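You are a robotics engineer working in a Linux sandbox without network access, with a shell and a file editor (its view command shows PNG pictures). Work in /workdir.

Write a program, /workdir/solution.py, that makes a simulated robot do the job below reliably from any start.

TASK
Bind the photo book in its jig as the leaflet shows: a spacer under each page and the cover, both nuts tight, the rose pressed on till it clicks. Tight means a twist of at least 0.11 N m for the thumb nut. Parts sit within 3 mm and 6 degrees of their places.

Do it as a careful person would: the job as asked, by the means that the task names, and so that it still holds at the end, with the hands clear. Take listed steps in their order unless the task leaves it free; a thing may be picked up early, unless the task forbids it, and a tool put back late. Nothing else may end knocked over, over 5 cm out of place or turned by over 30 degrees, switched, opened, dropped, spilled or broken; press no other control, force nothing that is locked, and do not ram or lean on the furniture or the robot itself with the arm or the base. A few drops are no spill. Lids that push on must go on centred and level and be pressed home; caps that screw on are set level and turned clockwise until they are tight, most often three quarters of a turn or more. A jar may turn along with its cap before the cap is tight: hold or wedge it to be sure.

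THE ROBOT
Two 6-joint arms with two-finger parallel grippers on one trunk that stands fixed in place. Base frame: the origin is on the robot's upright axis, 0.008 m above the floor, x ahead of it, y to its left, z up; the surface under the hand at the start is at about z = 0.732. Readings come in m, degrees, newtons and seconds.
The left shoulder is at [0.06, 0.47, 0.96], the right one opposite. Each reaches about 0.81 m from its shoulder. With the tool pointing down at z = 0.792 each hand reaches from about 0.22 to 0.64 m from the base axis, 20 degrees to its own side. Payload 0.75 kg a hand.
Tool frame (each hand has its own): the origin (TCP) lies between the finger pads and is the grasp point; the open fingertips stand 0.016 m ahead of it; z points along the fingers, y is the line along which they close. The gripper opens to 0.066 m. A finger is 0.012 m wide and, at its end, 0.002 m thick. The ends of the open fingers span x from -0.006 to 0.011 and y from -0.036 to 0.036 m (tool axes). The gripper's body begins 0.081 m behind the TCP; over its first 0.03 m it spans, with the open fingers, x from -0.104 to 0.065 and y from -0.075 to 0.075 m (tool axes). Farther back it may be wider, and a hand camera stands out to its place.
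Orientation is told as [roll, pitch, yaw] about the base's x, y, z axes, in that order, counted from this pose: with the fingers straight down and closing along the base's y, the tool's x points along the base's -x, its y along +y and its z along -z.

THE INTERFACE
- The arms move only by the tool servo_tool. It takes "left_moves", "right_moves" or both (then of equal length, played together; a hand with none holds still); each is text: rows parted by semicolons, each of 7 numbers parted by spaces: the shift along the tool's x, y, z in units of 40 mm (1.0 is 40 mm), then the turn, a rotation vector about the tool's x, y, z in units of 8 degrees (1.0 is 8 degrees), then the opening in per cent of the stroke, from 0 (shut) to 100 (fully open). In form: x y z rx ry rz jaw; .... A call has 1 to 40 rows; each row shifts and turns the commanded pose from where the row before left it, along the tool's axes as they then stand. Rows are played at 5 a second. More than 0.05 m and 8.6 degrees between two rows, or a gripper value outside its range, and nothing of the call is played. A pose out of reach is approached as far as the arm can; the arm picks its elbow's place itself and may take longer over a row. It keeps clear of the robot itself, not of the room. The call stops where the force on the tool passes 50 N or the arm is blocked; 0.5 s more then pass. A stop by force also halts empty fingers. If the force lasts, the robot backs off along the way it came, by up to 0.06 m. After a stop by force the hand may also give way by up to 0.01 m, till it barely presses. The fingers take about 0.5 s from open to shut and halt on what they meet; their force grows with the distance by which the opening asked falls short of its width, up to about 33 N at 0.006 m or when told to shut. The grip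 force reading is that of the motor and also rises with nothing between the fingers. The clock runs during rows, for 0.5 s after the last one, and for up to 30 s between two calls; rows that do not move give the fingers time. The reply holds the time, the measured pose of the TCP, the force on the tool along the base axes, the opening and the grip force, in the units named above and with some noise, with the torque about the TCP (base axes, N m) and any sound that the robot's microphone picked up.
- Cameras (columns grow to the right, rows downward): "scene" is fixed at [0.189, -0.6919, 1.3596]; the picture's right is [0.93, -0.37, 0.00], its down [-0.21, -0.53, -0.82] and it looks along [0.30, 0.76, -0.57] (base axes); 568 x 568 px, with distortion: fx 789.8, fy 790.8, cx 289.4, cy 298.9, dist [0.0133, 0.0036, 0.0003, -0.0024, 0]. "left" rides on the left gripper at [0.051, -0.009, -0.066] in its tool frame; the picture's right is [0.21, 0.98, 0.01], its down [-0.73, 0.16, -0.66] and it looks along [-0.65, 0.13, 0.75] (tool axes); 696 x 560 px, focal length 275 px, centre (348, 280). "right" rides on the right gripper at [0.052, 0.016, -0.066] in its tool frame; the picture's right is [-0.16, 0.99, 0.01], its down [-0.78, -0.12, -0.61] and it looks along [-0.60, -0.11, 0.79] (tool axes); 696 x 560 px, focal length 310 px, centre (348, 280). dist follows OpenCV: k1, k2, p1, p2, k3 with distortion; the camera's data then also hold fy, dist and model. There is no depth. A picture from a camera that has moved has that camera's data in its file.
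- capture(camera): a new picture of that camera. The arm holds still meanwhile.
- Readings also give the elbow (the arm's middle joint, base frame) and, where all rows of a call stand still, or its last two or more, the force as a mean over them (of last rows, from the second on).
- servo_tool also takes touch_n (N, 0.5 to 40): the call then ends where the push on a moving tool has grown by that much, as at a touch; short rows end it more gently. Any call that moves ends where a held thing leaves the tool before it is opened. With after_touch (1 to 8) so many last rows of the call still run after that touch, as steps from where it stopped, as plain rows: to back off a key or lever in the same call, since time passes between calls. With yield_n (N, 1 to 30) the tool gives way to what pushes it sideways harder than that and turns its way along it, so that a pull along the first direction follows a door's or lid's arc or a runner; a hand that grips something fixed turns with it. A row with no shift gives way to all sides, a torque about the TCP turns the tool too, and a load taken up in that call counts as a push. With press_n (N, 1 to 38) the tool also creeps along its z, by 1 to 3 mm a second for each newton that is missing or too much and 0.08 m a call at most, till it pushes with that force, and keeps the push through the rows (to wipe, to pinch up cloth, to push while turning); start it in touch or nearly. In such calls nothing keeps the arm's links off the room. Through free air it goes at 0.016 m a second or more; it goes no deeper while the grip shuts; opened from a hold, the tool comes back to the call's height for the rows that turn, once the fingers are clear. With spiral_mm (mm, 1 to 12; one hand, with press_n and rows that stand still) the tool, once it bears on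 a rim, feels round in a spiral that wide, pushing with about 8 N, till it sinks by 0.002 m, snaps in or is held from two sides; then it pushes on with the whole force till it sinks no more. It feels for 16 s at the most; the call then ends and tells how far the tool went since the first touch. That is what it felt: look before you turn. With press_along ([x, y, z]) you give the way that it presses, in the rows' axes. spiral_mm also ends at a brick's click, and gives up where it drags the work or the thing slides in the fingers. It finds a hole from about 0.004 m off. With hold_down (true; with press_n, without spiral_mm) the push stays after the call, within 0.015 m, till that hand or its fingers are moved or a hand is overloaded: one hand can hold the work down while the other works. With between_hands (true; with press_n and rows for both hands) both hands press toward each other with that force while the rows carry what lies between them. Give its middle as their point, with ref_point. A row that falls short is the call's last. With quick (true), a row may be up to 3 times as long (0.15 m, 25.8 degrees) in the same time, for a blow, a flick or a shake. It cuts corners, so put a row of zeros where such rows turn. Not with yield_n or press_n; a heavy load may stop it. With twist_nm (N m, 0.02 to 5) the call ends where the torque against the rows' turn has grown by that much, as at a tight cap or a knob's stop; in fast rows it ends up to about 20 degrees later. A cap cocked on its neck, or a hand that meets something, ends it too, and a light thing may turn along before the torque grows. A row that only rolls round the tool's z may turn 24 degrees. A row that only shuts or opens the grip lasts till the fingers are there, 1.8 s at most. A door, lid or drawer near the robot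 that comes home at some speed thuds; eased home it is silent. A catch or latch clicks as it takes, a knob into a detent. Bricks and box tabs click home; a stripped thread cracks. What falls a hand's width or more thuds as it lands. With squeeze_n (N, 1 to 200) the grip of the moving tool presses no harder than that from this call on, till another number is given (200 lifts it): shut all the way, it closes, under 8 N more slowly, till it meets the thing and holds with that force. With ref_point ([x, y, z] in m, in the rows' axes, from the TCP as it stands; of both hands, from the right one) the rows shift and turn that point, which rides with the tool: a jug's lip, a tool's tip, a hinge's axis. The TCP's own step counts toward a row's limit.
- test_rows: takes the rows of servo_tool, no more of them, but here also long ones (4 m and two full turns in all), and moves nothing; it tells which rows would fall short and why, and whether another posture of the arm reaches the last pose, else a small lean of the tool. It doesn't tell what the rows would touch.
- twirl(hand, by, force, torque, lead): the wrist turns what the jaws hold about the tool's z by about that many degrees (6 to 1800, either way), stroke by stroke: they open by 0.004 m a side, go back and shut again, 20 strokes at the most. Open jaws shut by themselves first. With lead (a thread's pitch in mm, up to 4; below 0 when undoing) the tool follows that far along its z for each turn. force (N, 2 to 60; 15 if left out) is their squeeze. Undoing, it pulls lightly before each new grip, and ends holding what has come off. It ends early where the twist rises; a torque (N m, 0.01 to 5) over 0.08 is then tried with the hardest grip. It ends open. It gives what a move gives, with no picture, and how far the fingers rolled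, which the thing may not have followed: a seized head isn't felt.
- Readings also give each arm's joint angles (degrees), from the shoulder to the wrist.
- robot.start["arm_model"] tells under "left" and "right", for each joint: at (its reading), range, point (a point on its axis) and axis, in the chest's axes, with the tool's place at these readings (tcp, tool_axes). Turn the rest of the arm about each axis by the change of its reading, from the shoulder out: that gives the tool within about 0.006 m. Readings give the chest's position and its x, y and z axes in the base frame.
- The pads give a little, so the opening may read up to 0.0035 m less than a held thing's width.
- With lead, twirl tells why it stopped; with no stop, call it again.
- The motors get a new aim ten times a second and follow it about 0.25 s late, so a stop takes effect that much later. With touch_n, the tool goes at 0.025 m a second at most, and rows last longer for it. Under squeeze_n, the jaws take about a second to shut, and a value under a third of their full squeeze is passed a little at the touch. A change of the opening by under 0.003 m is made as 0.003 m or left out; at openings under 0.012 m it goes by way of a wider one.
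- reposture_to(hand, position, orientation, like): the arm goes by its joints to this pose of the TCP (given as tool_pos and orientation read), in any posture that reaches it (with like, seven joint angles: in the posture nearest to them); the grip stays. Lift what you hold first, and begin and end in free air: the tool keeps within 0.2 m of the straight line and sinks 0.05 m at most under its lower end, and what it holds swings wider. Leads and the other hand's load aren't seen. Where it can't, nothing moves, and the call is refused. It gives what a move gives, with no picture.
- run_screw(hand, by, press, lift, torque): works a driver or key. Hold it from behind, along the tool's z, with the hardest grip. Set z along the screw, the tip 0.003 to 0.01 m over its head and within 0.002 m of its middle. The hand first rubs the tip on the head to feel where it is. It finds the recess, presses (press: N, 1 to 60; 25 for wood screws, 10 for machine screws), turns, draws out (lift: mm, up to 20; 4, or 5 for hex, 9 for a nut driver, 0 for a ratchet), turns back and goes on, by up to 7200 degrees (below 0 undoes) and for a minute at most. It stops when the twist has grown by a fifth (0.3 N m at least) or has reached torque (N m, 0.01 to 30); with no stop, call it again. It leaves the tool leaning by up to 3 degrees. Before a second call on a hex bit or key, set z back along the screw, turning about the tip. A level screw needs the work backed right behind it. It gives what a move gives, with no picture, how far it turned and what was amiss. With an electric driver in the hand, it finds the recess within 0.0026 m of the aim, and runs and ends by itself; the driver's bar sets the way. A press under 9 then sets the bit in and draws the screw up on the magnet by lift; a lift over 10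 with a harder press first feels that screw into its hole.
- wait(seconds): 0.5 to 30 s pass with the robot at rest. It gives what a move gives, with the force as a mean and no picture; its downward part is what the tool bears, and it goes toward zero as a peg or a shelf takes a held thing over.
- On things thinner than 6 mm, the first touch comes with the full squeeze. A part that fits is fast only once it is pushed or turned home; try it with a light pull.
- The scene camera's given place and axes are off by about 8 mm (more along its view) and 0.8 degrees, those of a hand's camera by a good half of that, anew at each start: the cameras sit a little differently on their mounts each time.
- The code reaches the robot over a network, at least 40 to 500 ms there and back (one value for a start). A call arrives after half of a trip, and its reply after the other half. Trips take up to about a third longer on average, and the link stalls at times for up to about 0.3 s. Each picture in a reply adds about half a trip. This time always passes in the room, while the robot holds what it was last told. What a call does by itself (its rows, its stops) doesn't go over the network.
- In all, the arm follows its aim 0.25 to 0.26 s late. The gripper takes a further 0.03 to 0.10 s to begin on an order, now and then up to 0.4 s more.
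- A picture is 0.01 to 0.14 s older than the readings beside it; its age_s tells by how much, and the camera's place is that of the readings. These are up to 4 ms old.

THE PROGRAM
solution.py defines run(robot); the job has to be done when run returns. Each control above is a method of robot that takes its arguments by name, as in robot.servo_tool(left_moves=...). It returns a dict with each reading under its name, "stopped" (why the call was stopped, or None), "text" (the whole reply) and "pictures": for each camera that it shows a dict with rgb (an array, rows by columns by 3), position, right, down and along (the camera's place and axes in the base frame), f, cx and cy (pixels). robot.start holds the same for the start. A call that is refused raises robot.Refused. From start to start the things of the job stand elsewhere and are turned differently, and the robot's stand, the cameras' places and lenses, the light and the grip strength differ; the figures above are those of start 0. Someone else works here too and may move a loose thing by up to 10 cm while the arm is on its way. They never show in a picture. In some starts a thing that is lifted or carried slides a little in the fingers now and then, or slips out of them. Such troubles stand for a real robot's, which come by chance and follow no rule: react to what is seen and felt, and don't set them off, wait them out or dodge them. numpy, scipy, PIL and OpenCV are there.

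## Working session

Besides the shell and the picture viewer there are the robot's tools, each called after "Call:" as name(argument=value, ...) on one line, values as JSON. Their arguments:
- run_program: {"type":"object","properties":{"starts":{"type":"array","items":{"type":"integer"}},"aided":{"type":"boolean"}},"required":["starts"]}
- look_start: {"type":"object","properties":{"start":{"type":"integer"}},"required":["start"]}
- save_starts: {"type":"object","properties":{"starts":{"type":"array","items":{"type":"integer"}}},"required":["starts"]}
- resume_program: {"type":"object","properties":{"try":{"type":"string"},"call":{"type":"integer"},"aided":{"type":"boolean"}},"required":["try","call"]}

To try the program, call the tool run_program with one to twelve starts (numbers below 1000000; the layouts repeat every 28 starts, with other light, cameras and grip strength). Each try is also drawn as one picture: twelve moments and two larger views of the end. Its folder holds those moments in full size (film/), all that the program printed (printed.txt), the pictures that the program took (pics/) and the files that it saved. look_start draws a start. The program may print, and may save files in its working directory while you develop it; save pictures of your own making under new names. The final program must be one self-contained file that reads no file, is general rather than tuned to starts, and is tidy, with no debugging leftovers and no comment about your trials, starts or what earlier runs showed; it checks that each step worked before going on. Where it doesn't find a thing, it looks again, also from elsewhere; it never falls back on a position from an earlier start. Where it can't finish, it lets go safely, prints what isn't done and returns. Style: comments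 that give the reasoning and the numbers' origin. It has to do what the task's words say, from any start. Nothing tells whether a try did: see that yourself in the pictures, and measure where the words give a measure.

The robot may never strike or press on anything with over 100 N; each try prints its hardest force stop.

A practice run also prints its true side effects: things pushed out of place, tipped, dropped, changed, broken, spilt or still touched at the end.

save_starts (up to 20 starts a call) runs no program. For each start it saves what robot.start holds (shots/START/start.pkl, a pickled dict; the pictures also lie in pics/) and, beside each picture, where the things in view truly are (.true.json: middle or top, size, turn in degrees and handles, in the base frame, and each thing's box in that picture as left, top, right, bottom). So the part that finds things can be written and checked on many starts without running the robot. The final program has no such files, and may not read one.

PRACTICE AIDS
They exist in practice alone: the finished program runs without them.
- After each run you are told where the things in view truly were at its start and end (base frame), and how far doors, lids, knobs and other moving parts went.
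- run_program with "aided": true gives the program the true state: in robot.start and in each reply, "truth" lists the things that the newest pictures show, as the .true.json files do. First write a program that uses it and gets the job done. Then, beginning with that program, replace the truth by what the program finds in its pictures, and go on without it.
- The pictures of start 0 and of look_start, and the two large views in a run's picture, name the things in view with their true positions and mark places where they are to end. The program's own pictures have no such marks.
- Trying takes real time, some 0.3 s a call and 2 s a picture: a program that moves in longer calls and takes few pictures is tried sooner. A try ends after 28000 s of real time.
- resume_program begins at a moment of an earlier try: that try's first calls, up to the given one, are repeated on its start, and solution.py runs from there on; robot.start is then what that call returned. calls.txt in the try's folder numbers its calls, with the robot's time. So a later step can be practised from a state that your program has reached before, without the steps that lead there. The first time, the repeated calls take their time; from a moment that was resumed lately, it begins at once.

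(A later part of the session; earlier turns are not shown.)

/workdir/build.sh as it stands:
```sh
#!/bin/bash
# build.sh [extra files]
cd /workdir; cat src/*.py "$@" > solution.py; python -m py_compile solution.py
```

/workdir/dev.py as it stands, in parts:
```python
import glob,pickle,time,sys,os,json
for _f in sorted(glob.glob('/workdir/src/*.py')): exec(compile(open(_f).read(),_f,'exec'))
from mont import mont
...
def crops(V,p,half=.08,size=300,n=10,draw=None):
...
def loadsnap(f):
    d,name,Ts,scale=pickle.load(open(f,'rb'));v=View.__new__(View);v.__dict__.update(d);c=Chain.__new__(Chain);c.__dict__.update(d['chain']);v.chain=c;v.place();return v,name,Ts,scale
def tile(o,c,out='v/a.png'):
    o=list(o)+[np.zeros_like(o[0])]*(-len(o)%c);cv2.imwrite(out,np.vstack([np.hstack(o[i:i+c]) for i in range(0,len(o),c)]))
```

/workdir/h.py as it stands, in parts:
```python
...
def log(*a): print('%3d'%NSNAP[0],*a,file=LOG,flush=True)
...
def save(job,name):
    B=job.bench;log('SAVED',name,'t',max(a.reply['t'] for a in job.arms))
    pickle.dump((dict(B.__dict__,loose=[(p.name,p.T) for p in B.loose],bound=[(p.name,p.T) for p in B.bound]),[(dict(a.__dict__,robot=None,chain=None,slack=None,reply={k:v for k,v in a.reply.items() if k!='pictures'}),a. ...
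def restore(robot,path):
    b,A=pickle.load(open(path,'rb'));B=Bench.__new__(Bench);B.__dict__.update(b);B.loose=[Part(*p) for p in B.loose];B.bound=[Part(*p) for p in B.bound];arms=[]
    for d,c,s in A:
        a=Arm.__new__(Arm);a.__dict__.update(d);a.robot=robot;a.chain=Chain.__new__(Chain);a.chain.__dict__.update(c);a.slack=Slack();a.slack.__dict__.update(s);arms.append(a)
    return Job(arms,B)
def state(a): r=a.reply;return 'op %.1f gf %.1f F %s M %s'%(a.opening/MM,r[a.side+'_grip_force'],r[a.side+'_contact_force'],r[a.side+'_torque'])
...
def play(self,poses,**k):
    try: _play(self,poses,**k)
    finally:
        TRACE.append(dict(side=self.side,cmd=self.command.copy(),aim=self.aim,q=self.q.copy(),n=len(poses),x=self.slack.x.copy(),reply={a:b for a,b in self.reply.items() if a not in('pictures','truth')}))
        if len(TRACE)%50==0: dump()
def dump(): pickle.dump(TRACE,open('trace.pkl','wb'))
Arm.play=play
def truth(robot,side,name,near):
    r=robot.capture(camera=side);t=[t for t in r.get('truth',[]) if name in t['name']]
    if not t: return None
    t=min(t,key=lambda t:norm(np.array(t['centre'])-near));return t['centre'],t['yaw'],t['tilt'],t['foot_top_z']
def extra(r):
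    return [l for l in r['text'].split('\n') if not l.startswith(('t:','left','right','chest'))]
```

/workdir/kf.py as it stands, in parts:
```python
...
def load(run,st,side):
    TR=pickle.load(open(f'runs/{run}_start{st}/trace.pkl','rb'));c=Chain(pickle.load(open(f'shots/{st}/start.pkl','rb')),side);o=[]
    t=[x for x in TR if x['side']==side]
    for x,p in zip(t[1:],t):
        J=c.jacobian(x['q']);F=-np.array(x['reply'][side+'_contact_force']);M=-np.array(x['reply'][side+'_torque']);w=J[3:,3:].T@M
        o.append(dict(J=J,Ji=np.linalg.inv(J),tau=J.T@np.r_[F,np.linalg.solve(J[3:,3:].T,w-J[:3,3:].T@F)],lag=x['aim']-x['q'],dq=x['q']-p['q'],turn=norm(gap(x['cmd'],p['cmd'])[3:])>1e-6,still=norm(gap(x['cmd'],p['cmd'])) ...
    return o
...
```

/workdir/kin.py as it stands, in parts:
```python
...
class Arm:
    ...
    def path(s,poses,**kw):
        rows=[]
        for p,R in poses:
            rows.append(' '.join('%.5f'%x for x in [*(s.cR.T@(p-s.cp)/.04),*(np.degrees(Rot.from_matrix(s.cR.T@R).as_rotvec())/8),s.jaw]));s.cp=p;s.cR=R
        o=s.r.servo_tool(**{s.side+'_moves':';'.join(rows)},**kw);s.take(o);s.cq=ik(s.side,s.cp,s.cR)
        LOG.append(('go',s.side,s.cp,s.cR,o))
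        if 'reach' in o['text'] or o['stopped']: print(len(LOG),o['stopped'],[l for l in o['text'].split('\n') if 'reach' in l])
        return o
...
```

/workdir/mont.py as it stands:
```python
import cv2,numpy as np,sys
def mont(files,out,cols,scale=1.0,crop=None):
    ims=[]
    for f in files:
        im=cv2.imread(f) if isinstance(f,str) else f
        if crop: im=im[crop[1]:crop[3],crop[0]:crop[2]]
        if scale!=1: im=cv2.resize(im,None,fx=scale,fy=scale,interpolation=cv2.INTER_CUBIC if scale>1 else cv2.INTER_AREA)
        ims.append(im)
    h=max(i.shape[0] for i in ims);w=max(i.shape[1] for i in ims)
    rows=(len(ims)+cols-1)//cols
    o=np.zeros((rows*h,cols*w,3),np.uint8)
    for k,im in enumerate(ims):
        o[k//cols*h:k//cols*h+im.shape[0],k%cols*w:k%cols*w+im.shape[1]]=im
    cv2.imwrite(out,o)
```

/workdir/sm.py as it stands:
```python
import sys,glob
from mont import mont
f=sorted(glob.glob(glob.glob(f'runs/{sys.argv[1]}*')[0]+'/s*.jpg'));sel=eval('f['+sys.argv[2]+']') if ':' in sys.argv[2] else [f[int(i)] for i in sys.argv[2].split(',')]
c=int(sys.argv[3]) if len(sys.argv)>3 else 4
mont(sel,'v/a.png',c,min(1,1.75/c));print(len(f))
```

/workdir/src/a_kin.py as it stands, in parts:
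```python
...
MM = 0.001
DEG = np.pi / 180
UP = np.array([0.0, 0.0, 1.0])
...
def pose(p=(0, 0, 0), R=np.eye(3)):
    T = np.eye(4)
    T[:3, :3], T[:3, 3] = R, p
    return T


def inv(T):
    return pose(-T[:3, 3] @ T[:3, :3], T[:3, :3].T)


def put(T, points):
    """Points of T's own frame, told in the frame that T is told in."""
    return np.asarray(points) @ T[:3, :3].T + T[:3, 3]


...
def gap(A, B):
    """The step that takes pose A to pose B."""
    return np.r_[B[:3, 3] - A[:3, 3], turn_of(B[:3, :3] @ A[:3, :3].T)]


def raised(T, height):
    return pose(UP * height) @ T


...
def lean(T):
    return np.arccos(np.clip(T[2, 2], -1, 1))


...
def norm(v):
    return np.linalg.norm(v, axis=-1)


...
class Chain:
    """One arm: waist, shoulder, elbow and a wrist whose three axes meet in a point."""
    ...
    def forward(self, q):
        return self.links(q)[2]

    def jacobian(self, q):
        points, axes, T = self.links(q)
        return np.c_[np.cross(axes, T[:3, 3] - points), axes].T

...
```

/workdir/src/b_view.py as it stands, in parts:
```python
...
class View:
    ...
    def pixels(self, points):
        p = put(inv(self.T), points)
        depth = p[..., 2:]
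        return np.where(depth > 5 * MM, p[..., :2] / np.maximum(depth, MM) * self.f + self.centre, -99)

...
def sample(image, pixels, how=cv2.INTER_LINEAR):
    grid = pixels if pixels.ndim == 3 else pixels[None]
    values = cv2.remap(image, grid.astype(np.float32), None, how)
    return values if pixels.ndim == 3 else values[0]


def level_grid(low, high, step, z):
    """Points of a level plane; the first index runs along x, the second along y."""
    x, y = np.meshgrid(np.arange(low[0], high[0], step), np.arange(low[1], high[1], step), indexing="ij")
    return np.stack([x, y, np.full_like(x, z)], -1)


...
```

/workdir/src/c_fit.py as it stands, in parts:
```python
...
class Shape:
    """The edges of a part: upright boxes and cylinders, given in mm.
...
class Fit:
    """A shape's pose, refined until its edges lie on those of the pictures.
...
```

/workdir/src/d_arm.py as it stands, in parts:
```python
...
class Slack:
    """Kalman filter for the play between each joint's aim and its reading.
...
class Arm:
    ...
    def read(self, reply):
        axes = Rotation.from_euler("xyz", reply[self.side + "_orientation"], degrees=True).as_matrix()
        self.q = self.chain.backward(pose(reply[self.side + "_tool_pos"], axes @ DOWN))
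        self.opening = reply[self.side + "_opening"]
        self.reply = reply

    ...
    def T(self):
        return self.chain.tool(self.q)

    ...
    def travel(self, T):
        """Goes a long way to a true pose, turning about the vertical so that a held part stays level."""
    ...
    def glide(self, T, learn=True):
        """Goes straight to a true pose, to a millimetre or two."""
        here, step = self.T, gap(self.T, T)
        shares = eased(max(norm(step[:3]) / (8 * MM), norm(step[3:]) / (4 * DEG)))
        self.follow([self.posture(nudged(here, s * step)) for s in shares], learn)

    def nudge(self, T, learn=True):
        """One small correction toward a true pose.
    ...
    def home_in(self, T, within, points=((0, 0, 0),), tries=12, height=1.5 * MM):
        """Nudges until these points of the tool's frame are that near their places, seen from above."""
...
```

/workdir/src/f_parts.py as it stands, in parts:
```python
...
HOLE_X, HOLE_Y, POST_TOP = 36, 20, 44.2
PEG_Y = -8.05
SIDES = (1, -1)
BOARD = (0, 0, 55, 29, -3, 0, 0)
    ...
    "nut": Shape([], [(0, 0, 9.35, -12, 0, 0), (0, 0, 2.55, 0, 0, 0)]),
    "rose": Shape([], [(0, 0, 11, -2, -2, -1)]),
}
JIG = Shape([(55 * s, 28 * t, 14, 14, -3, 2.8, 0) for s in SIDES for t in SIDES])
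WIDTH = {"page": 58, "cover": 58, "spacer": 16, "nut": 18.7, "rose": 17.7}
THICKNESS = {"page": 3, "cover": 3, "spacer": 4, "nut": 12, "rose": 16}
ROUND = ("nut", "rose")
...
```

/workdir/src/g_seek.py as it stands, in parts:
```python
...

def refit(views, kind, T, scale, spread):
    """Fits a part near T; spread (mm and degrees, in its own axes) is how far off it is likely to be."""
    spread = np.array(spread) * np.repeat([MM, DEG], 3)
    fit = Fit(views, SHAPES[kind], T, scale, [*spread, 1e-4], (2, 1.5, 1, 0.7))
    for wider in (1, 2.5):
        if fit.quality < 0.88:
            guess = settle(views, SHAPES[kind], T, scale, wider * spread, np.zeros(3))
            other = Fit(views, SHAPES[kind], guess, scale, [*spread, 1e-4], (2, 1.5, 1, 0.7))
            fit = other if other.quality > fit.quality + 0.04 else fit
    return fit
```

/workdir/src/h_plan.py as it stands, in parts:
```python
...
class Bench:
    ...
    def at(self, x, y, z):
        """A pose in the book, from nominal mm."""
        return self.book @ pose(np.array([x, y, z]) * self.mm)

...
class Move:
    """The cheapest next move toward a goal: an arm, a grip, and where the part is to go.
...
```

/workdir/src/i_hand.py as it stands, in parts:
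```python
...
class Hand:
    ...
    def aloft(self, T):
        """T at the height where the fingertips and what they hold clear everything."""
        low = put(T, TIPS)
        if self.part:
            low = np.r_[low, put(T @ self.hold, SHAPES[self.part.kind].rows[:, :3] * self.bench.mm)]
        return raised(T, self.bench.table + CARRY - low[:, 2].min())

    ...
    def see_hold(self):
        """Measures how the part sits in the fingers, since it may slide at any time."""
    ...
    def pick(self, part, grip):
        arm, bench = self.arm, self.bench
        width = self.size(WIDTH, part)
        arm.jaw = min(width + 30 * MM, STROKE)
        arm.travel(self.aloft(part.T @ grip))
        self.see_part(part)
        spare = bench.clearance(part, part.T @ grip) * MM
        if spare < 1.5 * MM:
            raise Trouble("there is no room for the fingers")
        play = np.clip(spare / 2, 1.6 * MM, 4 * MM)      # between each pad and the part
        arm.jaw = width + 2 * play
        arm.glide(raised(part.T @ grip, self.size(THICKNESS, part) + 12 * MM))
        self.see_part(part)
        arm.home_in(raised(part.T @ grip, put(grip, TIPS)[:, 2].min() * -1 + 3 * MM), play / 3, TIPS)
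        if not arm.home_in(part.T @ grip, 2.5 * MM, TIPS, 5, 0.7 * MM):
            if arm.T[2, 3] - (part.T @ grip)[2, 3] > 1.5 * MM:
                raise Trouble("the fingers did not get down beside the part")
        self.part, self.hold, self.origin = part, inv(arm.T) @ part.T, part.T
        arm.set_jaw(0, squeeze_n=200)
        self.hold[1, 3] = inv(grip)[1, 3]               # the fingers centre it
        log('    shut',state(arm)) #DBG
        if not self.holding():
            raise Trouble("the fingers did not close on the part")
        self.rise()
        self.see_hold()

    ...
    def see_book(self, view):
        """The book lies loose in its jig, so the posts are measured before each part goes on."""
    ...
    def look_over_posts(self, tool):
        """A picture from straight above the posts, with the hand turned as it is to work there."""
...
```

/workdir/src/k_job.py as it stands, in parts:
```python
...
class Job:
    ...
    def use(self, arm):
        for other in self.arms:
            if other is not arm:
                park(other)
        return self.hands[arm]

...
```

```bash
cd /workdir && cat runs/026_start4/log.txt | sed 's/M \[[^]]*\]//' | cut -c1-220; cat runs/026_start4/printed.txt | tail -3; python3 sm.py 026 8: 4
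```

```text
  0 -90 a pose is out of the right arm's reach
  0 -60 a pose is out of the right arm's reach
  2 120 a pose is out of the right arm's reach
  4 -150 a pose is out of the right arm's reach
  4 right 0.8888888888888893 False 10.000000000000028 [-3.9  -0.51  2.63]
  4     book [-0.45 -0.36  0.22  0.03  0.02 -0.19] q0.96 [-0.21 -0.05 -0.08] q0.79 0.93
  5     see rose True [ 0.57 -0.2   0.06  0.01  0.05 -0.  ] q0.69
  6     see rose True [  0.59   0.2   -1.36  -0.94  12.14 -11.81] q0.53
  7       home 1 [-0.56 -0.22 -1.03  0.41 -0.3  -0.35]
  7       home 2 [-0.27  0.01 -0.01  0.18 -0.03 -0.21]
  7     shut op 19.2 gf 33.5 F [-15.8, -12.8, 3.3] 
  7     hold [ -3.28   0.43  -7.41 -16.44  15.87  -0.33] q0.71 op19.2
  8     hold [ -7.66  -6.55 -20.78 -16.42  -5.25  21.48] q0.55 op19.2
  9       home 3 [ 0.03 -0.03  0.19 -0.57 -0.11 -0.07]
  9 above [ 0.13 -0.45  7.57] cmd 11.7 op 19.2 gf 33.0 F [0.8, -0.6, -4.2]  [] ([0.44, -0.033, 0.813], -119.0, 39, [0.797, 0.829])
  9 [429.11 -28.8  783.53] ([0.436, -0.031, 0.77], -88.0, 0, [0.767, 0.774])
  9 SAVED above t 584.8
  9 t 584.8
  9 5 [ 1.07 -0.18  5.64] cmd 1.6 op 19.2 gf 32.6 F [7.6, 3.6, 0.3]  [] ([0.44, -0.033, 0.811], -119.0, 40, [0.795, 0.827])
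  9 3 [0.55 0.09 3.71] cmd -3.6 op 19.2 gf 32.5 F [3.2, 1.0, 3.9]  [] ([0.44, -0.033, 0.809], -119.0, 40, [0.793, 0.825])
  9 1 [1.57 0.09 2.66] cmd -3.2 op 19.2 gf 32.5 F [0.8, -0.5, 4.3]  [] ([0.441, -0.033, 0.809], -119.0, 40, [0.793, 0.825])
  9 0 [1.17 0.06 2.18] cmd -3.6 op 19.2 gf 32.5 F [0.7, -0.4, 4.2]  [] ([0.44, -0.033, 0.808], -119.0, 40, [0.792, 0.824])
  9     hold [-0.06 -0.05 -0.15  0.67  0.07  0.02] q0.58 op19.2
 10 push [ 0.91 -0.02 -3.4 ] cmd -3.2 op 19.2 gf 33.5 F [0.7, -0.5, 3.2]  [] ([0.44, -0.033, 0.802], -119.0, 40, [0.787, 0.818])
 10 push [ 0.9  -0.25 -8.15] cmd -3.5 op 19.2 gf 32.6 F [1.2, 0.9, 3.6]  [] ([0.44, -0.033, 0.798], -119.0, 40, [0.782, 0.814])
 10 push [  0.31  -0.55 -14.41] cmd -2.4 op 19.2 gf 32.8 F [-2.5, -2.1, 3.4]  [] ([0.44, -0.034, 0.791], -119.0, 40, [0.775, 0.807])
 10 push [ -0.3   -1.   -19.74] cmd -2.1 op 19.2 gf 32.9 F [-2.1, -1.2, 4.7]  [] ([0.439, -0.034, 0.786], -119.0, 40, [0.77, 0.802])
 10 push [ -1.21  -1.26 -25.18] cmd -1.7 op 19.2 gf 33.1 F [-5.1, -4.9, 5.2]  [] ([0.438, -0.034, 0.781], -119.0, 40, [0.765, 0.797])
 10 push [  0.27   0.27 -25.1 ] cmd -6.8 op 19.2 gf 33.1 F [-8.6, -6.8, 10.4]  [] ([0.44, -0.033, 0.781], -119.0, 40, [0.765, 0.797])
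 10 push [  1.52   1.96 -25.42] cmd -11.4 op 19.2 gf 33.1 F [-9.4, -9.1, 14.1]  [] ([0.441, -0.032, 0.781], -119.0, 40, [0.765, 0.797])
 10 push [  2.72   4.45 -26.48] cmd -15.3 op 18.4 gf 33.0 F [-8.4, -5.8, 15.2]  [] ([0.442, -0.03, 0.78], -115.0, 36, [0.765, 0.796])
 10 push [  4.39   6.92 -27.24] cmd -19.6 op 18.4 gf 33.5 F [-6.5, -5.8, 18.5]  [] ([0.443, -0.029, 0.78], -114.0, 35, [0.765, 0.796])
 10 push [  6.07   8.48 -27.49] cmd -24.3 op 18.4 gf 32.9 F [-8.2, -7.6, 22.1]  [] ([0.445, -0.028, 0.78], -114.0, 35, [0.765, 0.796])
 10 push [  7.73  10.2  -27.65] cmd -29.1 op 18.4 gf 33.5 F [-8.7, -8.1, 24.9]  [] ([0.446, -0.026, 0.78], -113.0, 35, [0.765, 0.796])
 10 push [  9.98  12.08 -27.61] cmd -34.2 op 18.4 gf 32.9 F [-10.4, -8.4, 27.8]  [] ([0.448, -0.025, 0.78], -113.0, 35, [0.765, 0.796])
 10     hold [  2.88  -4.39   6.64   0.57 -12.82  22.53] q0.48 op18.4
11
```

View /workdir/v/a.png

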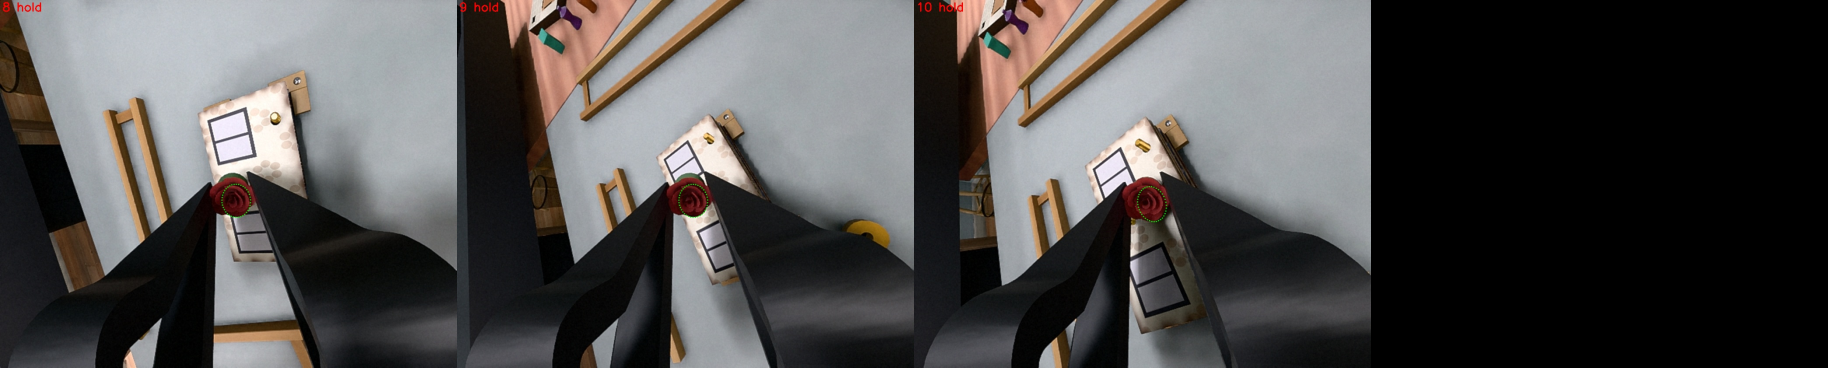

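```bash
cd /workdir && cat > t5.py <<'EOF'
from dev import *
from scipy.optimize import least_squares
F=sorted(glob.glob('runs/026_start4/s0*.pkl'))[:7]+sorted(glob.glob('runs/022_start4/s0*.pkl'))[1:7]
V=[loadsnap(f)[0] for f in F];p0=np.array([.55303,-.11536,.7311]);sc=.9728
def blob(v,c):
    rgb=v.rgb.astype(np.float32)+8
    red=(rgb[...,0]>1.6*rgb[...,1])&(rgb[...,0]>1.5*rgb[...,2])&(rgb[...,2]>.7*rgb[...,1])
    lab,n=ndimage.label(ndimage.binary_fill_holes(red));px=v.pixels(c).round().astype(int);m=lab==lab[px[1],px[0]]
    return m
rays=[];V2=[]
for v in V:
    m=blob(v,p0+[0,0,.013])
    if m.sum()>20000 or (ndimage.binary_dilation(m,iterations=2)&(v.free==0)).any(): continue
    y,x=np.nonzero(m);d=np.c_[(np.c_[x,y]-v.centre)/v.f,np.ones(len(x))];n=norm(d);w=1/n**3;c=(d/n[:,None]*w[:,None]).sum(0);c=v.T[:3,:3]@c/norm(c)
    rays.append((v.T[:3,3],c,w.sum()/v.f**2));V2.append(v)
A=sum(np.eye(3)-np.outer(d,d) for o,d,_ in rays);b=sum((np.eye(3)-np.outer(d,d))@o for o,d,_ in rays);P=np.linalg.solve(A,b);print((P-p0)/MM)
for o,d,om in rays: print('elev %.0f'%(np.arccos(-d[2])/DEG),'dist %.0f'%(norm(P-o)/MM),(np.eye(3)-np.outer(d,d))@(o-P)/MM,'r %.2f'%(np.sqrt(om/np.pi)*norm(P-o)/MM/sc))
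a=np.linspace(0,2*np.pi,40);c=lambda r,z:np.c_[r*np.cos(a),r*np.sin(a),a*0+z]*MM*sc+[*P[:2],p0[2]]
o=crops(V,P-[0,0,.004],.02,380,12,[c(9.7,0),c(9.7,7.5),c(11,14)])
tile([(255*(i/255)**.6).astype(np.uint8) for i in o],4)
EOF
python3 t5.py
```

```text
[ 0.25 -0.18 11.16]
elev 35 dist 124 [-0.  0. -0.] r 10.25
elev 33 dist 129 [-0.05  0.12  0.03] r 10.40
elev 14 dist 132 [ 0.07 -0.12 -0.03] r 11.35
elev 13 dist 140 [ 0.11 -0.1  -0.02] r 11.35
elev 18 dist 148 [-0.1   0.05  0.03] r 11.25
elev 6 dist 129 [-0.06 -0.11 -0.01] r 11.41
elev 6 dist 106 [ 0.04 -0.03  0.  ] r 11.40
elev 5 dist 130 [-0.08  0.14 -0.  ] r 11.40
elev 45 dist 184 [0.14 0.07 0.03] r 9.59
elev 47 dist 177 [-0.06 -0.01 -0.03] r 9.46
```

View /workdir/v/a.png

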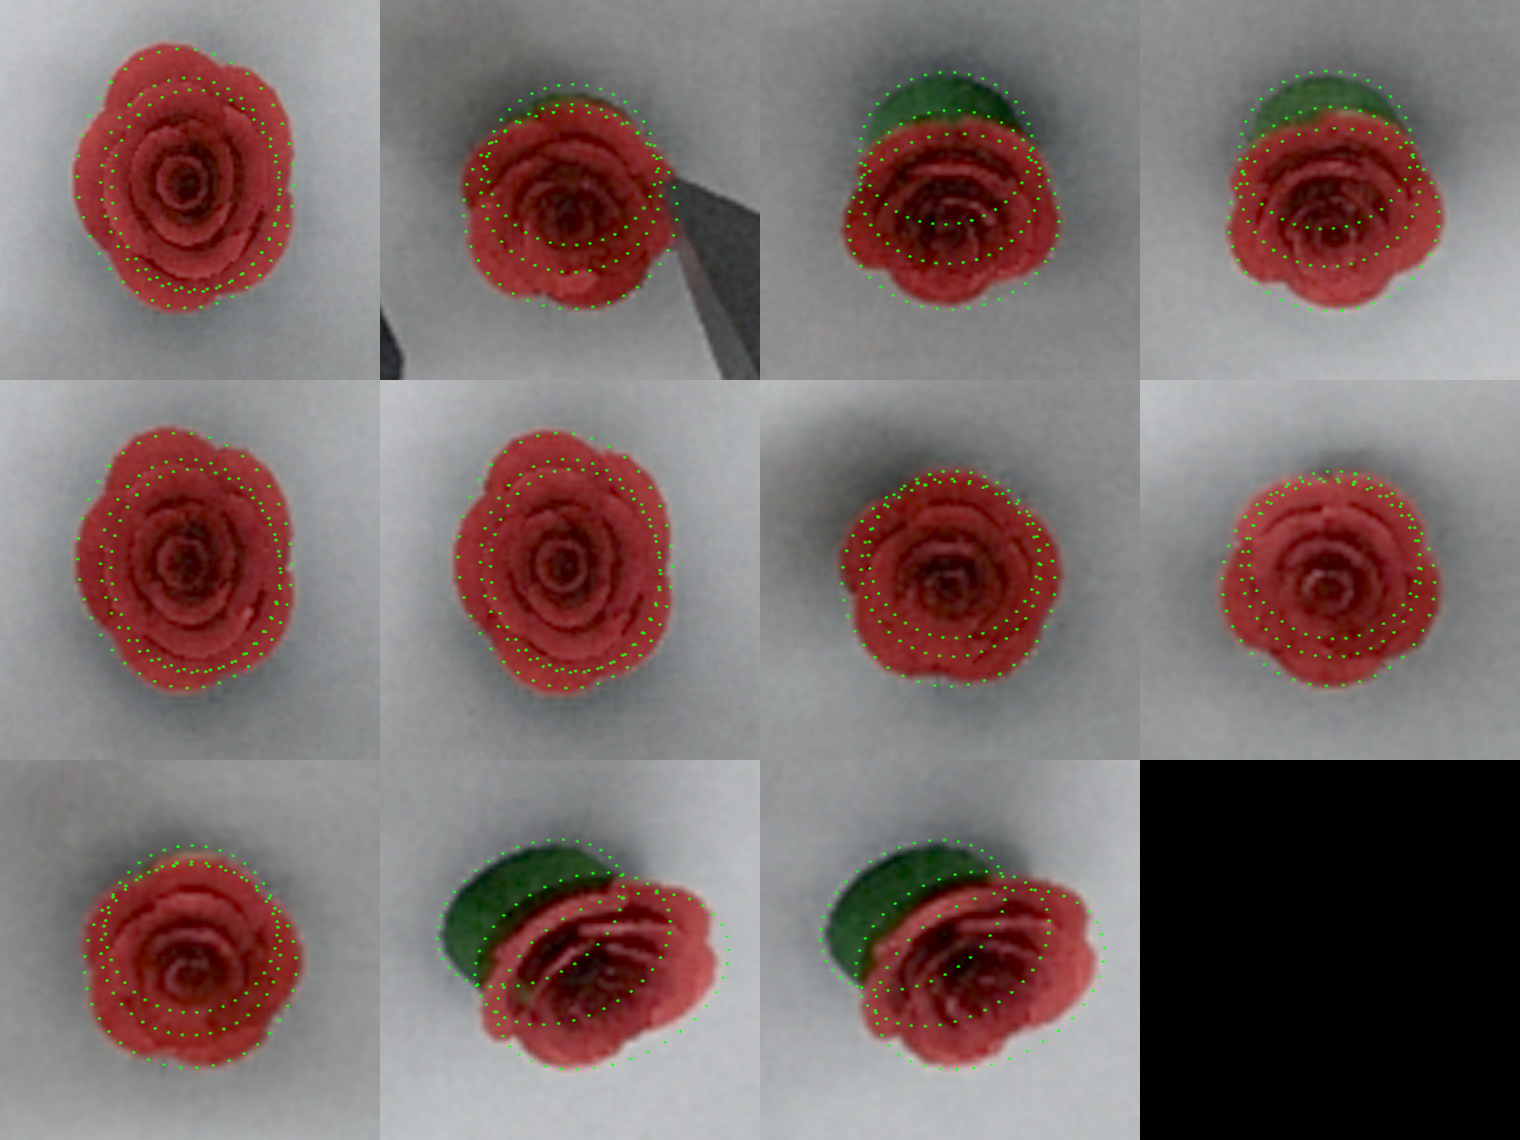

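```bash
cd /workdir && python3 - <<'EOF'
import re
def sub(f,a,b):
    s=open(f).read();assert s.count(a)==1,(f,a,s.count(a));open(f,'w').write(s.replace(a,b))
sub('src/f_parts.py','''    "rose": Shape([], [(0, 0, 11, -2, -2, -1)]),''','''    "rose": Shape([], [(0, 0, PETALS, PETALS_Z, PETALS_Z, -1)]),''')
sub('src/f_parts.py','''PEG_Y = -8.05
''','''PEG_Y, PEG_HEIGHT = -8.05, 5
PETALS, PETALS_Z = 11.4, -4.5           # from any side the blossom looks as large as a disc of this radius
''')
sub('src/f_parts.py','"rose": 17.7','"rose": 20.6')
sub('src/g_seek.py','''def refit(views, kind, T, scale, spread):
    """Fits a part near T; spread (mm and degrees, in its own axes) is how far off it is likely to be."""
    spread = np.array(spread) * np.repeat([MM, DEG], 3)
''','''class Blossom:
    """The rose's place near T, from the middle of its red patch: the petals' edges would mislead a Fit."""

    def __init__(self, views, T, scale, spread):
        step, middle = 0.25 * MM, put(T, UP * PETALS_Z * MM * scale)
        grid = put(T, level_grid([-0.025] * 2, [0.025] * 2, step, PETALS_Z * MM * scale))
        H, g, shares = T[:3, :3] @ np.diag((step / spread[:3]) ** 2) @ T[:3, :3].T, np.zeros(3), []
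        for view in views:
            r, green, b = np.moveaxis(sample(view.rgb, view.pixels(grid)) + 8.0, -1, 0)
            patches, _ = ndimage.label(ndimage.binary_fill_holes((r > 1.6 * green) & (r > 1.5 * b) & (b > 0.7 * green)))
            sizes = np.r_[0, np.bincount(patches.ravel())[1:]]
            shares.append(sizes.max() * step ** 2 / (np.pi * (PETALS * MM * scale) ** 2))
            if abs(shares[-1] - 1) < 0.3:
                sight = grid[patches == sizes.argmax()].mean(0) - view.T[:3, 3]
                across = np.eye(3) - np.outer(sight, sight) / (sight @ sight)
                H, g = H + across, g + across @ (view.T[:3, 3] - middle)
        self.T = pose(np.linalg.solve(H, g)) @ T
        self.quality = 1 - min(abs(np.array(shares) - 1))


def refit(views, kind, T, scale, spread):
    """Fits a part near T; spread (mm and degrees, in its own axes) is how far off it is likely to be."""
    spread = np.array(spread) * np.repeat([MM, DEG], 3)
    if kind == "rose":
        return Blossom(views, T, scale, spread)
''')
EOF
cat > ed.py <<'EOF'
def sub(f,a,b):
    f='/workdir/src/'+f+'.py' if '.' not in f else f
    s=open(f).read();assert s.count(a)==1,(f,a,s.count(a));open(f,'w').write(s.replace(a,b))
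def cut(f,a,b,new):
    f='/workdir/src/'+f+'.py' if '.' not in f else f
    s=open(f).read();assert s.count(a)==1,(f,a,s.count(a));i=s.index(a);j=s.index(b,i+1) if b else len(s);open(f,'w').write(s[:i]+new+s[j:])
EOF
cat > e11.py <<'EOF'
def run(robot):
    job=restore(robot,'/workdir/runs/021_start4/stack.pkl');B=job.bench
    p=[p for p in B.loose if p.name=='rose'][0];a=job.arms[0];h=job.use(a)
    goal=B.at(0,PEG_Y,B.height+16)
    m=Move(B,job.arms,p,goal,job.dice)
    log(m.arm.side,m.cost,m.stop,180-lean(m.grip)/DEG,m.grip[:3,3]/MM)
    h=job.use(m.arm);a=m.arm
    h.see_book(h.look_over_posts(m.to@m.twin@m.grip))
    h.pick(m.part,m.grip);h.hold=h.hold@inv(m.twin)
    def tell(s): log(s,(put(a.T@h.hold,[0,0,-16*MM])-put(goal,[0,0,-16*MM]))/MM,'cmd %.1f'%((a.command-a.chain.forward(a.q))[2,3]/MM),state(a),extra(a.reply),truth(robot,a.side,'rose b',goal[:3,3]))
    def tool(z): return raised(goal,z*MM)@inv(h.hold)
    a.travel(h.aloft(tool(0)));a.glide(tool(12));v=h.see_hold()
    f=refit([v],'cover',B.bound[-1].T,B.scale,[1,1,.5,.1,.1,1]);log(gap(B.bound[-1].T,f.T)/U,f.quality);goal=f.T@pose(np.array([0,PEG_Y,16])*B.mm)
    a.home_in(tool(7.5),.5*MM,put(h.hold,[[0,0,-16*MM]]));tell('above');log(goal[:3,3]/MM,truth(robot,a.side,'cover',goal[:3,3]))
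    save(job,'above');pickle.dump((h.hold,m.part.T,a.side,goal),open('hold.pkl','wb'));log('t',a.reply['t'])
    for d in (5,3,1,0):
        a.nudge(tool(d),learn=False);tell(d)
    h.see_hold()
    q=a.q;J=a.chain.jacobian(q);lag0=a.aim-q
    try:
      for F in range(3,40,3):
        tq=J.T@[0,0,-F,0,0,0];lag=np.where(abs(tq)>.1,a.slack.x[:6]+np.sign(tq)*a.slack.x[6:12],lag0)+Slack.SOFT*tq
        a.play([a.chain.forward(q+lag)]*2);tell('push %d'%F)
      h.see_hold()
    except Trouble as e: log(e)
    dump()
EOF
./build.sh h.py e11.py
```

```text
(no output)
```

Call:
resume_program(try="021_start4", call=331, aided=true)

```text
start 4: the program crashed; ended at 534 s after 14 calls; force stops 0; side effects: the hand isn't clear of flip rose; picture: runs/027_start4/film.png
truly, at the start (base frame, m): spacer strip middle [0.308, 0.045, 0.745], turned 1.0 degrees; book page middle [0.523, 0.164, 0.746], turned -97.0 degrees; spacer strip middle [0.322, 0.013, 0.745], turned 10.0 degrees; book page middle [0.323, -0.237, 0.747], turned -89.0 degrees; spacer strip middle [0.308, -0.063, 0.745], turned -2.0 degrees; book page middle [0.427, 0.182, 0.746], turned 83.0 degrees; spacer strip middle [0.313, -0.102, 0.745], turned 2.0 degrees; book page middle [0.338, 0.197, 0.746], turned -110.0 degrees; spacer strip middle [0.311, -0.144, 0.745], turned 21.0 degrees; book cover middle [0.423, -0.217, 0.747], turned 83.0 degrees; thumb nut middle [0.24, -0.212, 0.739], turned -65.0 degrees; thumb nut middle [0.502, -0.09, 0.739], turned 144.0 degrees; rose button middle [0.553, -0.118, 0.741], turned -178.0 degrees; lace reel middle [0.46, -0.388, 0.741], turned 65.0 degrees; pink mailer left inner wall middle [0.302, -0.416, 0.734], turned to -0.0 degrees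 (shut 90.0, open 0.0); pink mailer left wall top middle [0.312, -0.447, 0.734], turned to -0.0 degrees (shut 90.0, open 0.0)
truly, at the end (base frame, m): spacer strip middle [0.456, -0.029, 0.751], turned 92.0 degrees; book page middle [0.436, -0.03, 0.743], turned -88.0 degrees; spacer strip middle [0.456, -0.029, 0.765], turned 92.0 degrees; book page middle [0.437, -0.03, 0.75], turned -88.0 degrees; spacer strip middle [0.456, -0.029, 0.744], turned -88.0 degrees; book page middle [0.436, -0.031, 0.756], turned -88.0 degrees; spacer strip middle [0.456, -0.03, 0.758], turned -88.0 degrees; book page middle [0.436, -0.03, 0.763], turned -88.0 degrees; spacer strip middle [0.456, -0.03, 0.738], turned -88.0 degrees; book cover middle [0.436, -0.031, 0.77], turned -88.0 degrees; thumb nut middle [0.502, -0.09, 0.739], turned 144.0 degrees; rose button middle [0.553, -0.118, 0.741], turned -178.0 degrees; book back board middle [0.437, -0.03, 0.756], turned -88.0 degrees; board rest middle [0.372, -0.222, 0.738], turned -75.0 degrees; book leaflet middle [0.708, 0.05, 0.865], turned -88.0 degrees; board rest middle [0.31, -0.042, 0.738], turned 1.0 degrees
truly, parts that move: pink mailer left inner wall turns from 90 (shut) to 0 (open) degrees: -0 at the start, -0 to -0 on the way, -0 at the end; pink mailer left wall top turns from 90 (shut) to 0 (open) degrees: -0 at the start, -0 to -0 on the way, -0 at the end
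Traceback (most recent call last):
  File "solution.py", line 1460, in run
    h.pick(m.part,m.grip);h.hold=h.hold@inv(m.twin)
    ~~~~~~^^^^^^^^^^^^^^^
  File "solution.py", line 1206, in pick
    raise Trouble("the fingers did not get down beside the part")
<run_path>.Trouble: the fingers did not get down beside the part
```

```bash
cd /workdir && cat runs/027_start4/log.txt | sed 's/M \[[^]]*\]//' | cut -c1-220; cat runs/027_start4/printed.txt | tail -3
```

```text
  0 right 0.8888888888888893 False 10.000000000000028 [-3.9  -0.51  2.63]
  0     book [-0.61 -0.24  0.18  0.03  0.02 -0.18] q0.96 [-0.28  0.09 -0.14] q0.84 0.93
  1     see rose True [-0.09 -0.12  0.    0.    0.    0.  ] q0.97
  2     see rose True [-0.52 -0.27  0.05  0.    0.    0.  ] q0.98
  3       home 2 [ 0.45  0.83  1.15  0.08  0.08 -0.26]
  3       nohome [ 0.01  0.19  1.76 -0.37  0.63 -0.25]
  File "solution.py", line 1206, in pick
    raise Trouble("the fingers did not get down beside the part")
<run_path>.Trouble: the fingers did not get down beside the part
```

```bash
cd /workdir && cat tr.py; python3 - <<'EOF'
from dev import *
st=pickle.load(open('shots/4/start.pkl','rb'));c=Chain(st,'right')
for t in pickle.load(open('runs/027_start4/trace.pkl','rb')) if os.path.exists('runs/027_start4/trace.pkl') else []: print(t['n'],c.forward(t['q'])[:3,3]/MM,t['cmd'][:3,3]/MM,(t['aim']-t['q'])/DEG,t['x'][[1,2,7,8]]/DEG)
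EOF
cat simarm.py | head -60; cat fake.py | head -30
```

```text
import json,pickle,glob
def truth(i):
    out=[]
    for f in glob.glob(f'shots/{i}/pics/*.true.json'):
        for t in json.load(open(f))['things']:
            if not any(o['name']==t['name'] and o.get('centre')==t.get('centre') for o in out): out.append(t)
    return sorted(out,key=lambda t:(t['name'],t.get('centre',[0,0])[1]))
from dev import *
class Fake:
    class Refused(Exception): pass
    def __init__(s,seed=0,start=0):
        s.start=pickle.load(open(f'shots/{start}/start.pkl','rb'));s.rng=np.random.default_rng(seed);s.S={};s.calls=0
        for side in('left','right'):
            c=Chain(s.start,side);T=pose(s.start[side+'_tool_pos'],Rotation.from_euler('xyz',s.start[side+'_orientation'],degrees=True).as_matrix()@DOWN)
            s.S[side]=dict(c=c,cmd=T,q=c.backward(T),n=np.zeros(6),h=np.array([.15,.85,.42,.1,.17,.1])*DEG*s.rng.uniform(.8,1.2,6),op=.066)
    def servo_tool(s,left_moves=None,right_moves=None,**k):
        side='left' if left_moves else 'right';A=s.S[side];c=A['c'];s.trace=[];s.calls+=1
        for r in (left_moves or right_moves).split(';'):
            r=np.array(r.split(),float);A['cmd']=A['cmd']@pose(r[:3]*.04,rot(r[3:6]*8*DEG));rho=.5
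            if abs(r[:6]).max()>0: A['n'][:3]=rho*A['n'][:3]+np.sqrt(1-rho**2)*s.rng.normal(size=3)*.4*MM
            if abs(r[3:6]).max()>0: A['n'][3:]=rho*A['n'][3:]+np.sqrt(1-rho**2)*s.rng.normal(size=3)*.18*DEG
            aim=c.backward(nudged(A['cmd'],A['n']));rr=norm((A['cmd'][:3,3]-c.shoulder)[:2])
            mid=np.array([0,-1.1*rr,.6*rr,0,-.2,0])*DEG
            A['q']=np.clip(A['q'],aim-mid-A['h'],aim-mid+A['h']);A['op']=r[6]*.00066;s.trace.append(A['q'])
        o=dict(stopped=None,text='',t=0)
        for side,A in s.S.items():
            T=A['c'].forward(A['q']);o[side+'_tool_pos']=T[:3,3].round(4);o[side+'_orientation']=Rotation.from_matrix(T[:3,:3]@DOWN).as_euler('xyz',degrees=True).round(1)
            o[side+'_joint angles']=np.insert(A['q']/DEG*np.tile([1 if side=='right' else -1,1],3),2,0).round(1);o[side+'_opening']=A['op']
        return o
def old(a,T):
    a.swing(a.posture(raised(T,.025)));a.glide(raised(T,.007))
    for i in range(8):
        a.nudge(raised(T,.003))
        if norm(gap(a.T,T)[:2])<.3*MM: break
    a.nudge(raised(T,-.001))
def slant(a,T,r,t):
    u=np.r_[np.cos(a.posture(T)[0]),np.sin(a.posture(T)[0]),0];return np.r_[UP-r*u+t*np.cross(UP,u),0,0,0]
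def kf(r,t,stops):
    def f(a,T):
        d=slant(a,T,r,t);a.swing(a.posture(nudged(T,.028*d)));a.glide(nudged(T,.018*d))
        for h in stops: a.nudge(nudged(T,h*MM*d))
    return f
def avg(r,t,stops,g):
    def f(a,T):
        d=slant(a,T,r,t);a.swing(a.posture(nudged(T,.028*d)));a.glide(nudged(T,.018*d));off=None
        for k,h in enumerate(stops):
            now=a.command[:3,3]-a.T[:3,3];off=now if k<2 else off+g*(now-off)
            a.play([pose(T[:3,3]+h*MM*d[:3]+off,a.command[:3,:3])])
    return f
if __name__=='__main__':
  for name,f in [('old',old),('kf',kf(.2,.25,(13,9,6,3,0))),('kf0',kf(0,0,(10,5,2,0))),('kf-',kf(-.3,.1,(10,5,2,0))),('kfs',kf(0,0,(10,5,3,2,1,0))),('kfl',kf(0,0,(15,10,5,0)))]:
    E=[]
    for seed in range(6):
        a=Arm(Fake(seed),'right');c=a.chain;rng=np.random.default_rng(seed)
        for k in range(4): a.swing(c.backward(pose([.35,-.15,.88]+rng.normal(size=3)*.03,tool_axes(rng.uniform(-90,90)*DEG,10*DEG))))
        for k in range(12):
            T=pose([.45+.006*k,-.05+.004*k,.80],tool_axes(-88*DEG,30*DEG))
            a.swing(c.backward(pose([.38,-.1,.86],tool_axes(rng.uniform(-90,0)*DEG,10*DEG))));f(a,T);E.append(gap(T,a.T)/([MM]*3+[DEG]*3))
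    E=np.array(E);l=norm(E[:,:2]);print(name,'mean',E.mean(0),'sd',E.std(0),'rms %.2f p>1 %.2f'%(np.sqrt((l**2).mean()),(l>1).mean()))
import solution as S,pickle,numpy as np
class F:
    start=pickle.load(open('shots/0/start.pkl','rb'))
    def servo_tool(s,**k): return s.start
    def capture(s,**k): return {}
pickle.dump=lambda *a:0
S.print=lambda *a:0
S.run(F())
for x,y,yaw,t,h in S.VIEWS:
    q=S.view('right',(x,-y),yaw,t,h);print(np.degrees(q).round(),S.fk('right',q)[0].round(3))
```

```bash
cd /workdir && python3 - <<'EOF'
from ed import *
sub('i_hand','''if arm.T[2, 3] - (part.T @ grip)[2, 3] > 1.5 * MM:''','''if arm.T[2, 3] - (part.T @ grip)[2, 3] > (3 if part.kind in ROUND else 1.5) * MM:''')
sub('h.py','Arm.play=play\n','Arm.play=play\nimport atexit;atexit.register(dump)\n')
EOF
./build.sh h.py e11.py
```

```text
(no output)
```

Call:
resume_program(try="021_start4", call=331, aided=true)

```text
start 4: the program ran to its end; ended at 573 s after 57 calls; force stops 1, the hardest at 50 N; side effects: flip cover is still touched; flip rose is still touched; picture: runs/028_start4/film.png
truly, at the start (base frame, m): spacer strip middle [0.308, 0.045, 0.745], turned 1.0 degrees; book page middle [0.523, 0.164, 0.746], turned -97.0 degrees; spacer strip middle [0.322, 0.013, 0.745], turned 10.0 degrees; book page middle [0.323, -0.237, 0.747], turned -89.0 degrees; spacer strip middle [0.308, -0.063, 0.745], turned -2.0 degrees; book page middle [0.427, 0.182, 0.746], turned 83.0 degrees; spacer strip middle [0.313, -0.102, 0.745], turned 2.0 degrees; book page middle [0.338, 0.197, 0.746], turned -110.0 degrees; spacer strip middle [0.311, -0.144, 0.745], turned 21.0 degrees; book cover middle [0.423, -0.217, 0.747], turned 83.0 degrees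; thumb nut middle [0.24, -0.212, 0.739], turned -65.0 degrees; thumb nut middle [0.502, -0.09, 0.739], turned 144.0 degrees; rose button middle [0.553, -0.118, 0.741], turned -178.0 degrees; lace reel middle [0.46, -0.388, 0.741], turned 65.0 degrees; pink mailer left inner wall middle [0.302, -0.416, 0.734], turned to -0.0 degrees (shut 90.0, open 0.0); pink mailer left wall top middle [0.312, -0.447, 0.734], turned to -0.0 degrees (shut 90.0, open 0.0)
truly, at the end (base frame, m): book page middle [0.436, -0.03, 0.743], turned -88.0 degrees; spacer strip middle [0.456, -0.029, 0.764], turned 92.0 degrees; book page middle [0.437, -0.03, 0.75], turned -88.0 degrees; book page middle [0.436, -0.031, 0.756], turned -88.0 degrees; book page middle [0.436, -0.03, 0.763], turned -88.0 degrees; book cover middle [0.436, -0.031, 0.77], turned -88.0 degrees; thumb nut middle [0.502, -0.09, 0.739], turned 144.0 degrees; rose button middle [0.429, -0.032, 0.781], turned -88.0 degrees; book back board middle [0.437, -0.03, 0.756], turned -88.0 degrees; board rest middle [0.31, -0.042, 0.738], turned 1.0 degrees; board rest middle [0.372, -0.222, 0.738], turned -75.0 degrees; board rest middle [0.429, 0.179, 0.738], turned -102.0 degrees; chimney middle [0.363, 0.391, 0.748], turned -114.0 degrees; shop counter middle [0.277, 0.362, 0.748], turned -70.0 degrees; shop base middle [0.313, 0.529, 0.74], turned -125.0 degrees; dress form middle [0.337, 0.352, 0.749], turned -124.0 degrees
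truly, parts that move: pink mailer left inner wall turns from 90 (shut) to 0 (open) degrees: -0 at the start, -0 to -0 on the way, -0 at the end; pink mailer left wall top turns from 90 (shut) to 0 (open) degrees: -0 at the start, -0 to -0 on the way, -0 at the end
```

```bash
cd /workdir && cat runs/028_start4/log.txt | sed 's/M \[[^]]*\]//' | cut -c1-220; cat runs/028_start4/printed.txt | tail -3
```

```text
  0 right 0.8888888888888893 False 10.000000000000028 [-3.9  -0.51  2.63]
  0     book [-0.61 -0.24  0.18  0.03  0.02 -0.18] q0.96 [-0.28  0.09 -0.14] q0.84 0.93
  1     see rose True [-0.09 -0.12  0.    0.    0.    0.  ] q0.97
  2     see rose True [-0.52 -0.27  0.05  0.    0.    0.  ] q0.98
  3       home 2 [ 0.45  0.83  1.15  0.08  0.08 -0.26]
  3       nohome [-0.08  0.08  1.47 -0.37  0.63 -0.25]
  3     shut op 20.0 gf 33.1 F [4.9, 3.9, -0.7] 
  3     hold [0.01 2.39 0.33 0.   0.   0.  ] q0.86 op20.0
  4     hold [-0.21 -0.02  0.05  0.    0.    0.  ] q0.77 op20.0
  5 [-0.15 -0.43  0.06  0.04 -0.   -0.06] 0.9423597936031427
  5       home 2 [-0.03 -0.06  0.23 -0.15 -0.16  0.28]
  5 above [ 0.   -0.12  7.71] cmd 1.2 op 20.0 gf 33.3 F [-2.5, -3.7, 1.2]  [] ([0.431, -0.031, 0.785], -92.0, 0, [0.777, 0.792])
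  5 [428.68 -29.13 783.75] ([0.436, -0.031, 0.77], -88.0, 0, [0.767, 0.774])
  5 SAVED above t 555.7
  5 t 555.7
  5 5 [ 0.06 -0.07  5.21] cmd 1.5 op 20.0 gf 33.1 F [-13.6, -15.5, 1.9]  [] ([0.431, -0.031, 0.782], -92.0, 0, [0.774, 0.79])
  5 3 [0.25 0.23 5.21] cmd -0.6 op 20.0 gf 33.1 F [-12.6, -13.7, 4.0]  [] ([0.431, -0.03, 0.782], -92.0, 0, [0.774, 0.79])
  5 1 [0.35 0.73 5.01] cmd -2.1 op 20.0 gf 32.9 F [-11.5, -12.5, 5.8]  [] ([0.431, -0.03, 0.782], -92.0, 0, [0.774, 0.79])
  5 0 [1.19 1.35 4.91] cmd -3.8 op 20.0 gf 33.3 F [-12.1, -13.1, 6.2]  [] ([0.432, -0.029, 0.782], -92.0, 0, [0.774, 0.79])
  5     hold [-0.04 -0.09  0.03  0.    0.    0.  ] q0.76 op20.0
  6 push 3 [1.51 1.72 4.97] cmd -9.3 op 20.0 gf 32.5 F [4.1, 3.4, 9.0]  [] ([0.432, -0.029, 0.782], -92.0, 0, [0.774, 0.79])
  6 push 6 [0.41 1.56 4.19] cmd -14.9 op 19.6 gf 32.8 F [11.0, 12.5, 13.3]  [] ([0.431, -0.029, 0.782], -90.0, 4, [0.773, 0.79])
  6 push 9 [-0.02  0.29  2.  ] cmd -19.1 op 18.4 gf 32.8 F [2.3, 3.2, 13.4]  [] ([0.431, -0.03, 0.782], -88.0, 1, [0.774, 0.79])
  6 push 12 [-1.11 -3.41 -3.42] cmd -19.8 op 17.2 gf 33.1 F [-4.9, -4.9, 13.9]  [] ([0.43, -0.032, 0.781], -88.0, 8, [0.772, 0.79])
  6 push 15 [-1.21 -3.41 -3.62] cmd -25.6 op 16.8 gf 32.2 F [10.2, 10.9, 19.6]  [] ([0.429, -0.032, 0.781], -88.0, 8, [0.772, 0.79])
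  6 push 18 [-1.21 -3.51 -3.62] cmd -31.7 op 16.8 gf 32.7 F [-2.4, -3.0, 20.8]  [] ([0.429, -0.032, 0.781], -88.0, 8, [0.772, 0.79])
  6 push 21 [-1.17 -3.52 -3.73] cmd -37.5 op 16.8 gf 32.8 F [7.3, 6.7, 27.6]  [] ([0.429, -0.032, 0.781], -88.0, 8, [0.772, 0.79])
  6 push 24 [-1.31 -3.51 -3.62] cmd -43.4 op 16.8 gf 33.1 F [8.3, 8.0, 29.1]  [] ([0.429, -0.032, 0.781], -88.0, 8, [0.772, 0.79])
  6 push 27 [-1.31 -3.51 -3.62] cmd -49.3 op 16.8 gf 33.1 F [6.4, 7.7, 32.7]  [] ([0.429, -0.032, 0.781], -88.0, 8, [0.772, 0.79])
  6 push 30 [-1.16 -3.49 -3.81] cmd -54.8 op 16.8 gf 32.9 F [6.4, 7.0, 39.8]  [] ([0.429, -0.032, 0.781], -88.0, 8, [0.772, 0.79])
  6 push 33 [-1.19 -3.58 -3.8 ] cmd -60.5 op 16.8 gf 33.0 F [12.3, 13.7, 42.2]  [] ([0.429, -0.032, 0.781], -88.0, 8, [0.772, 0.79])
  6 the right arm stopped short: stopped in row 2 (right hand): the force on the tool passed its limit at 50 N (the readings are from after the stop); the commanded pose is now the measured one
```

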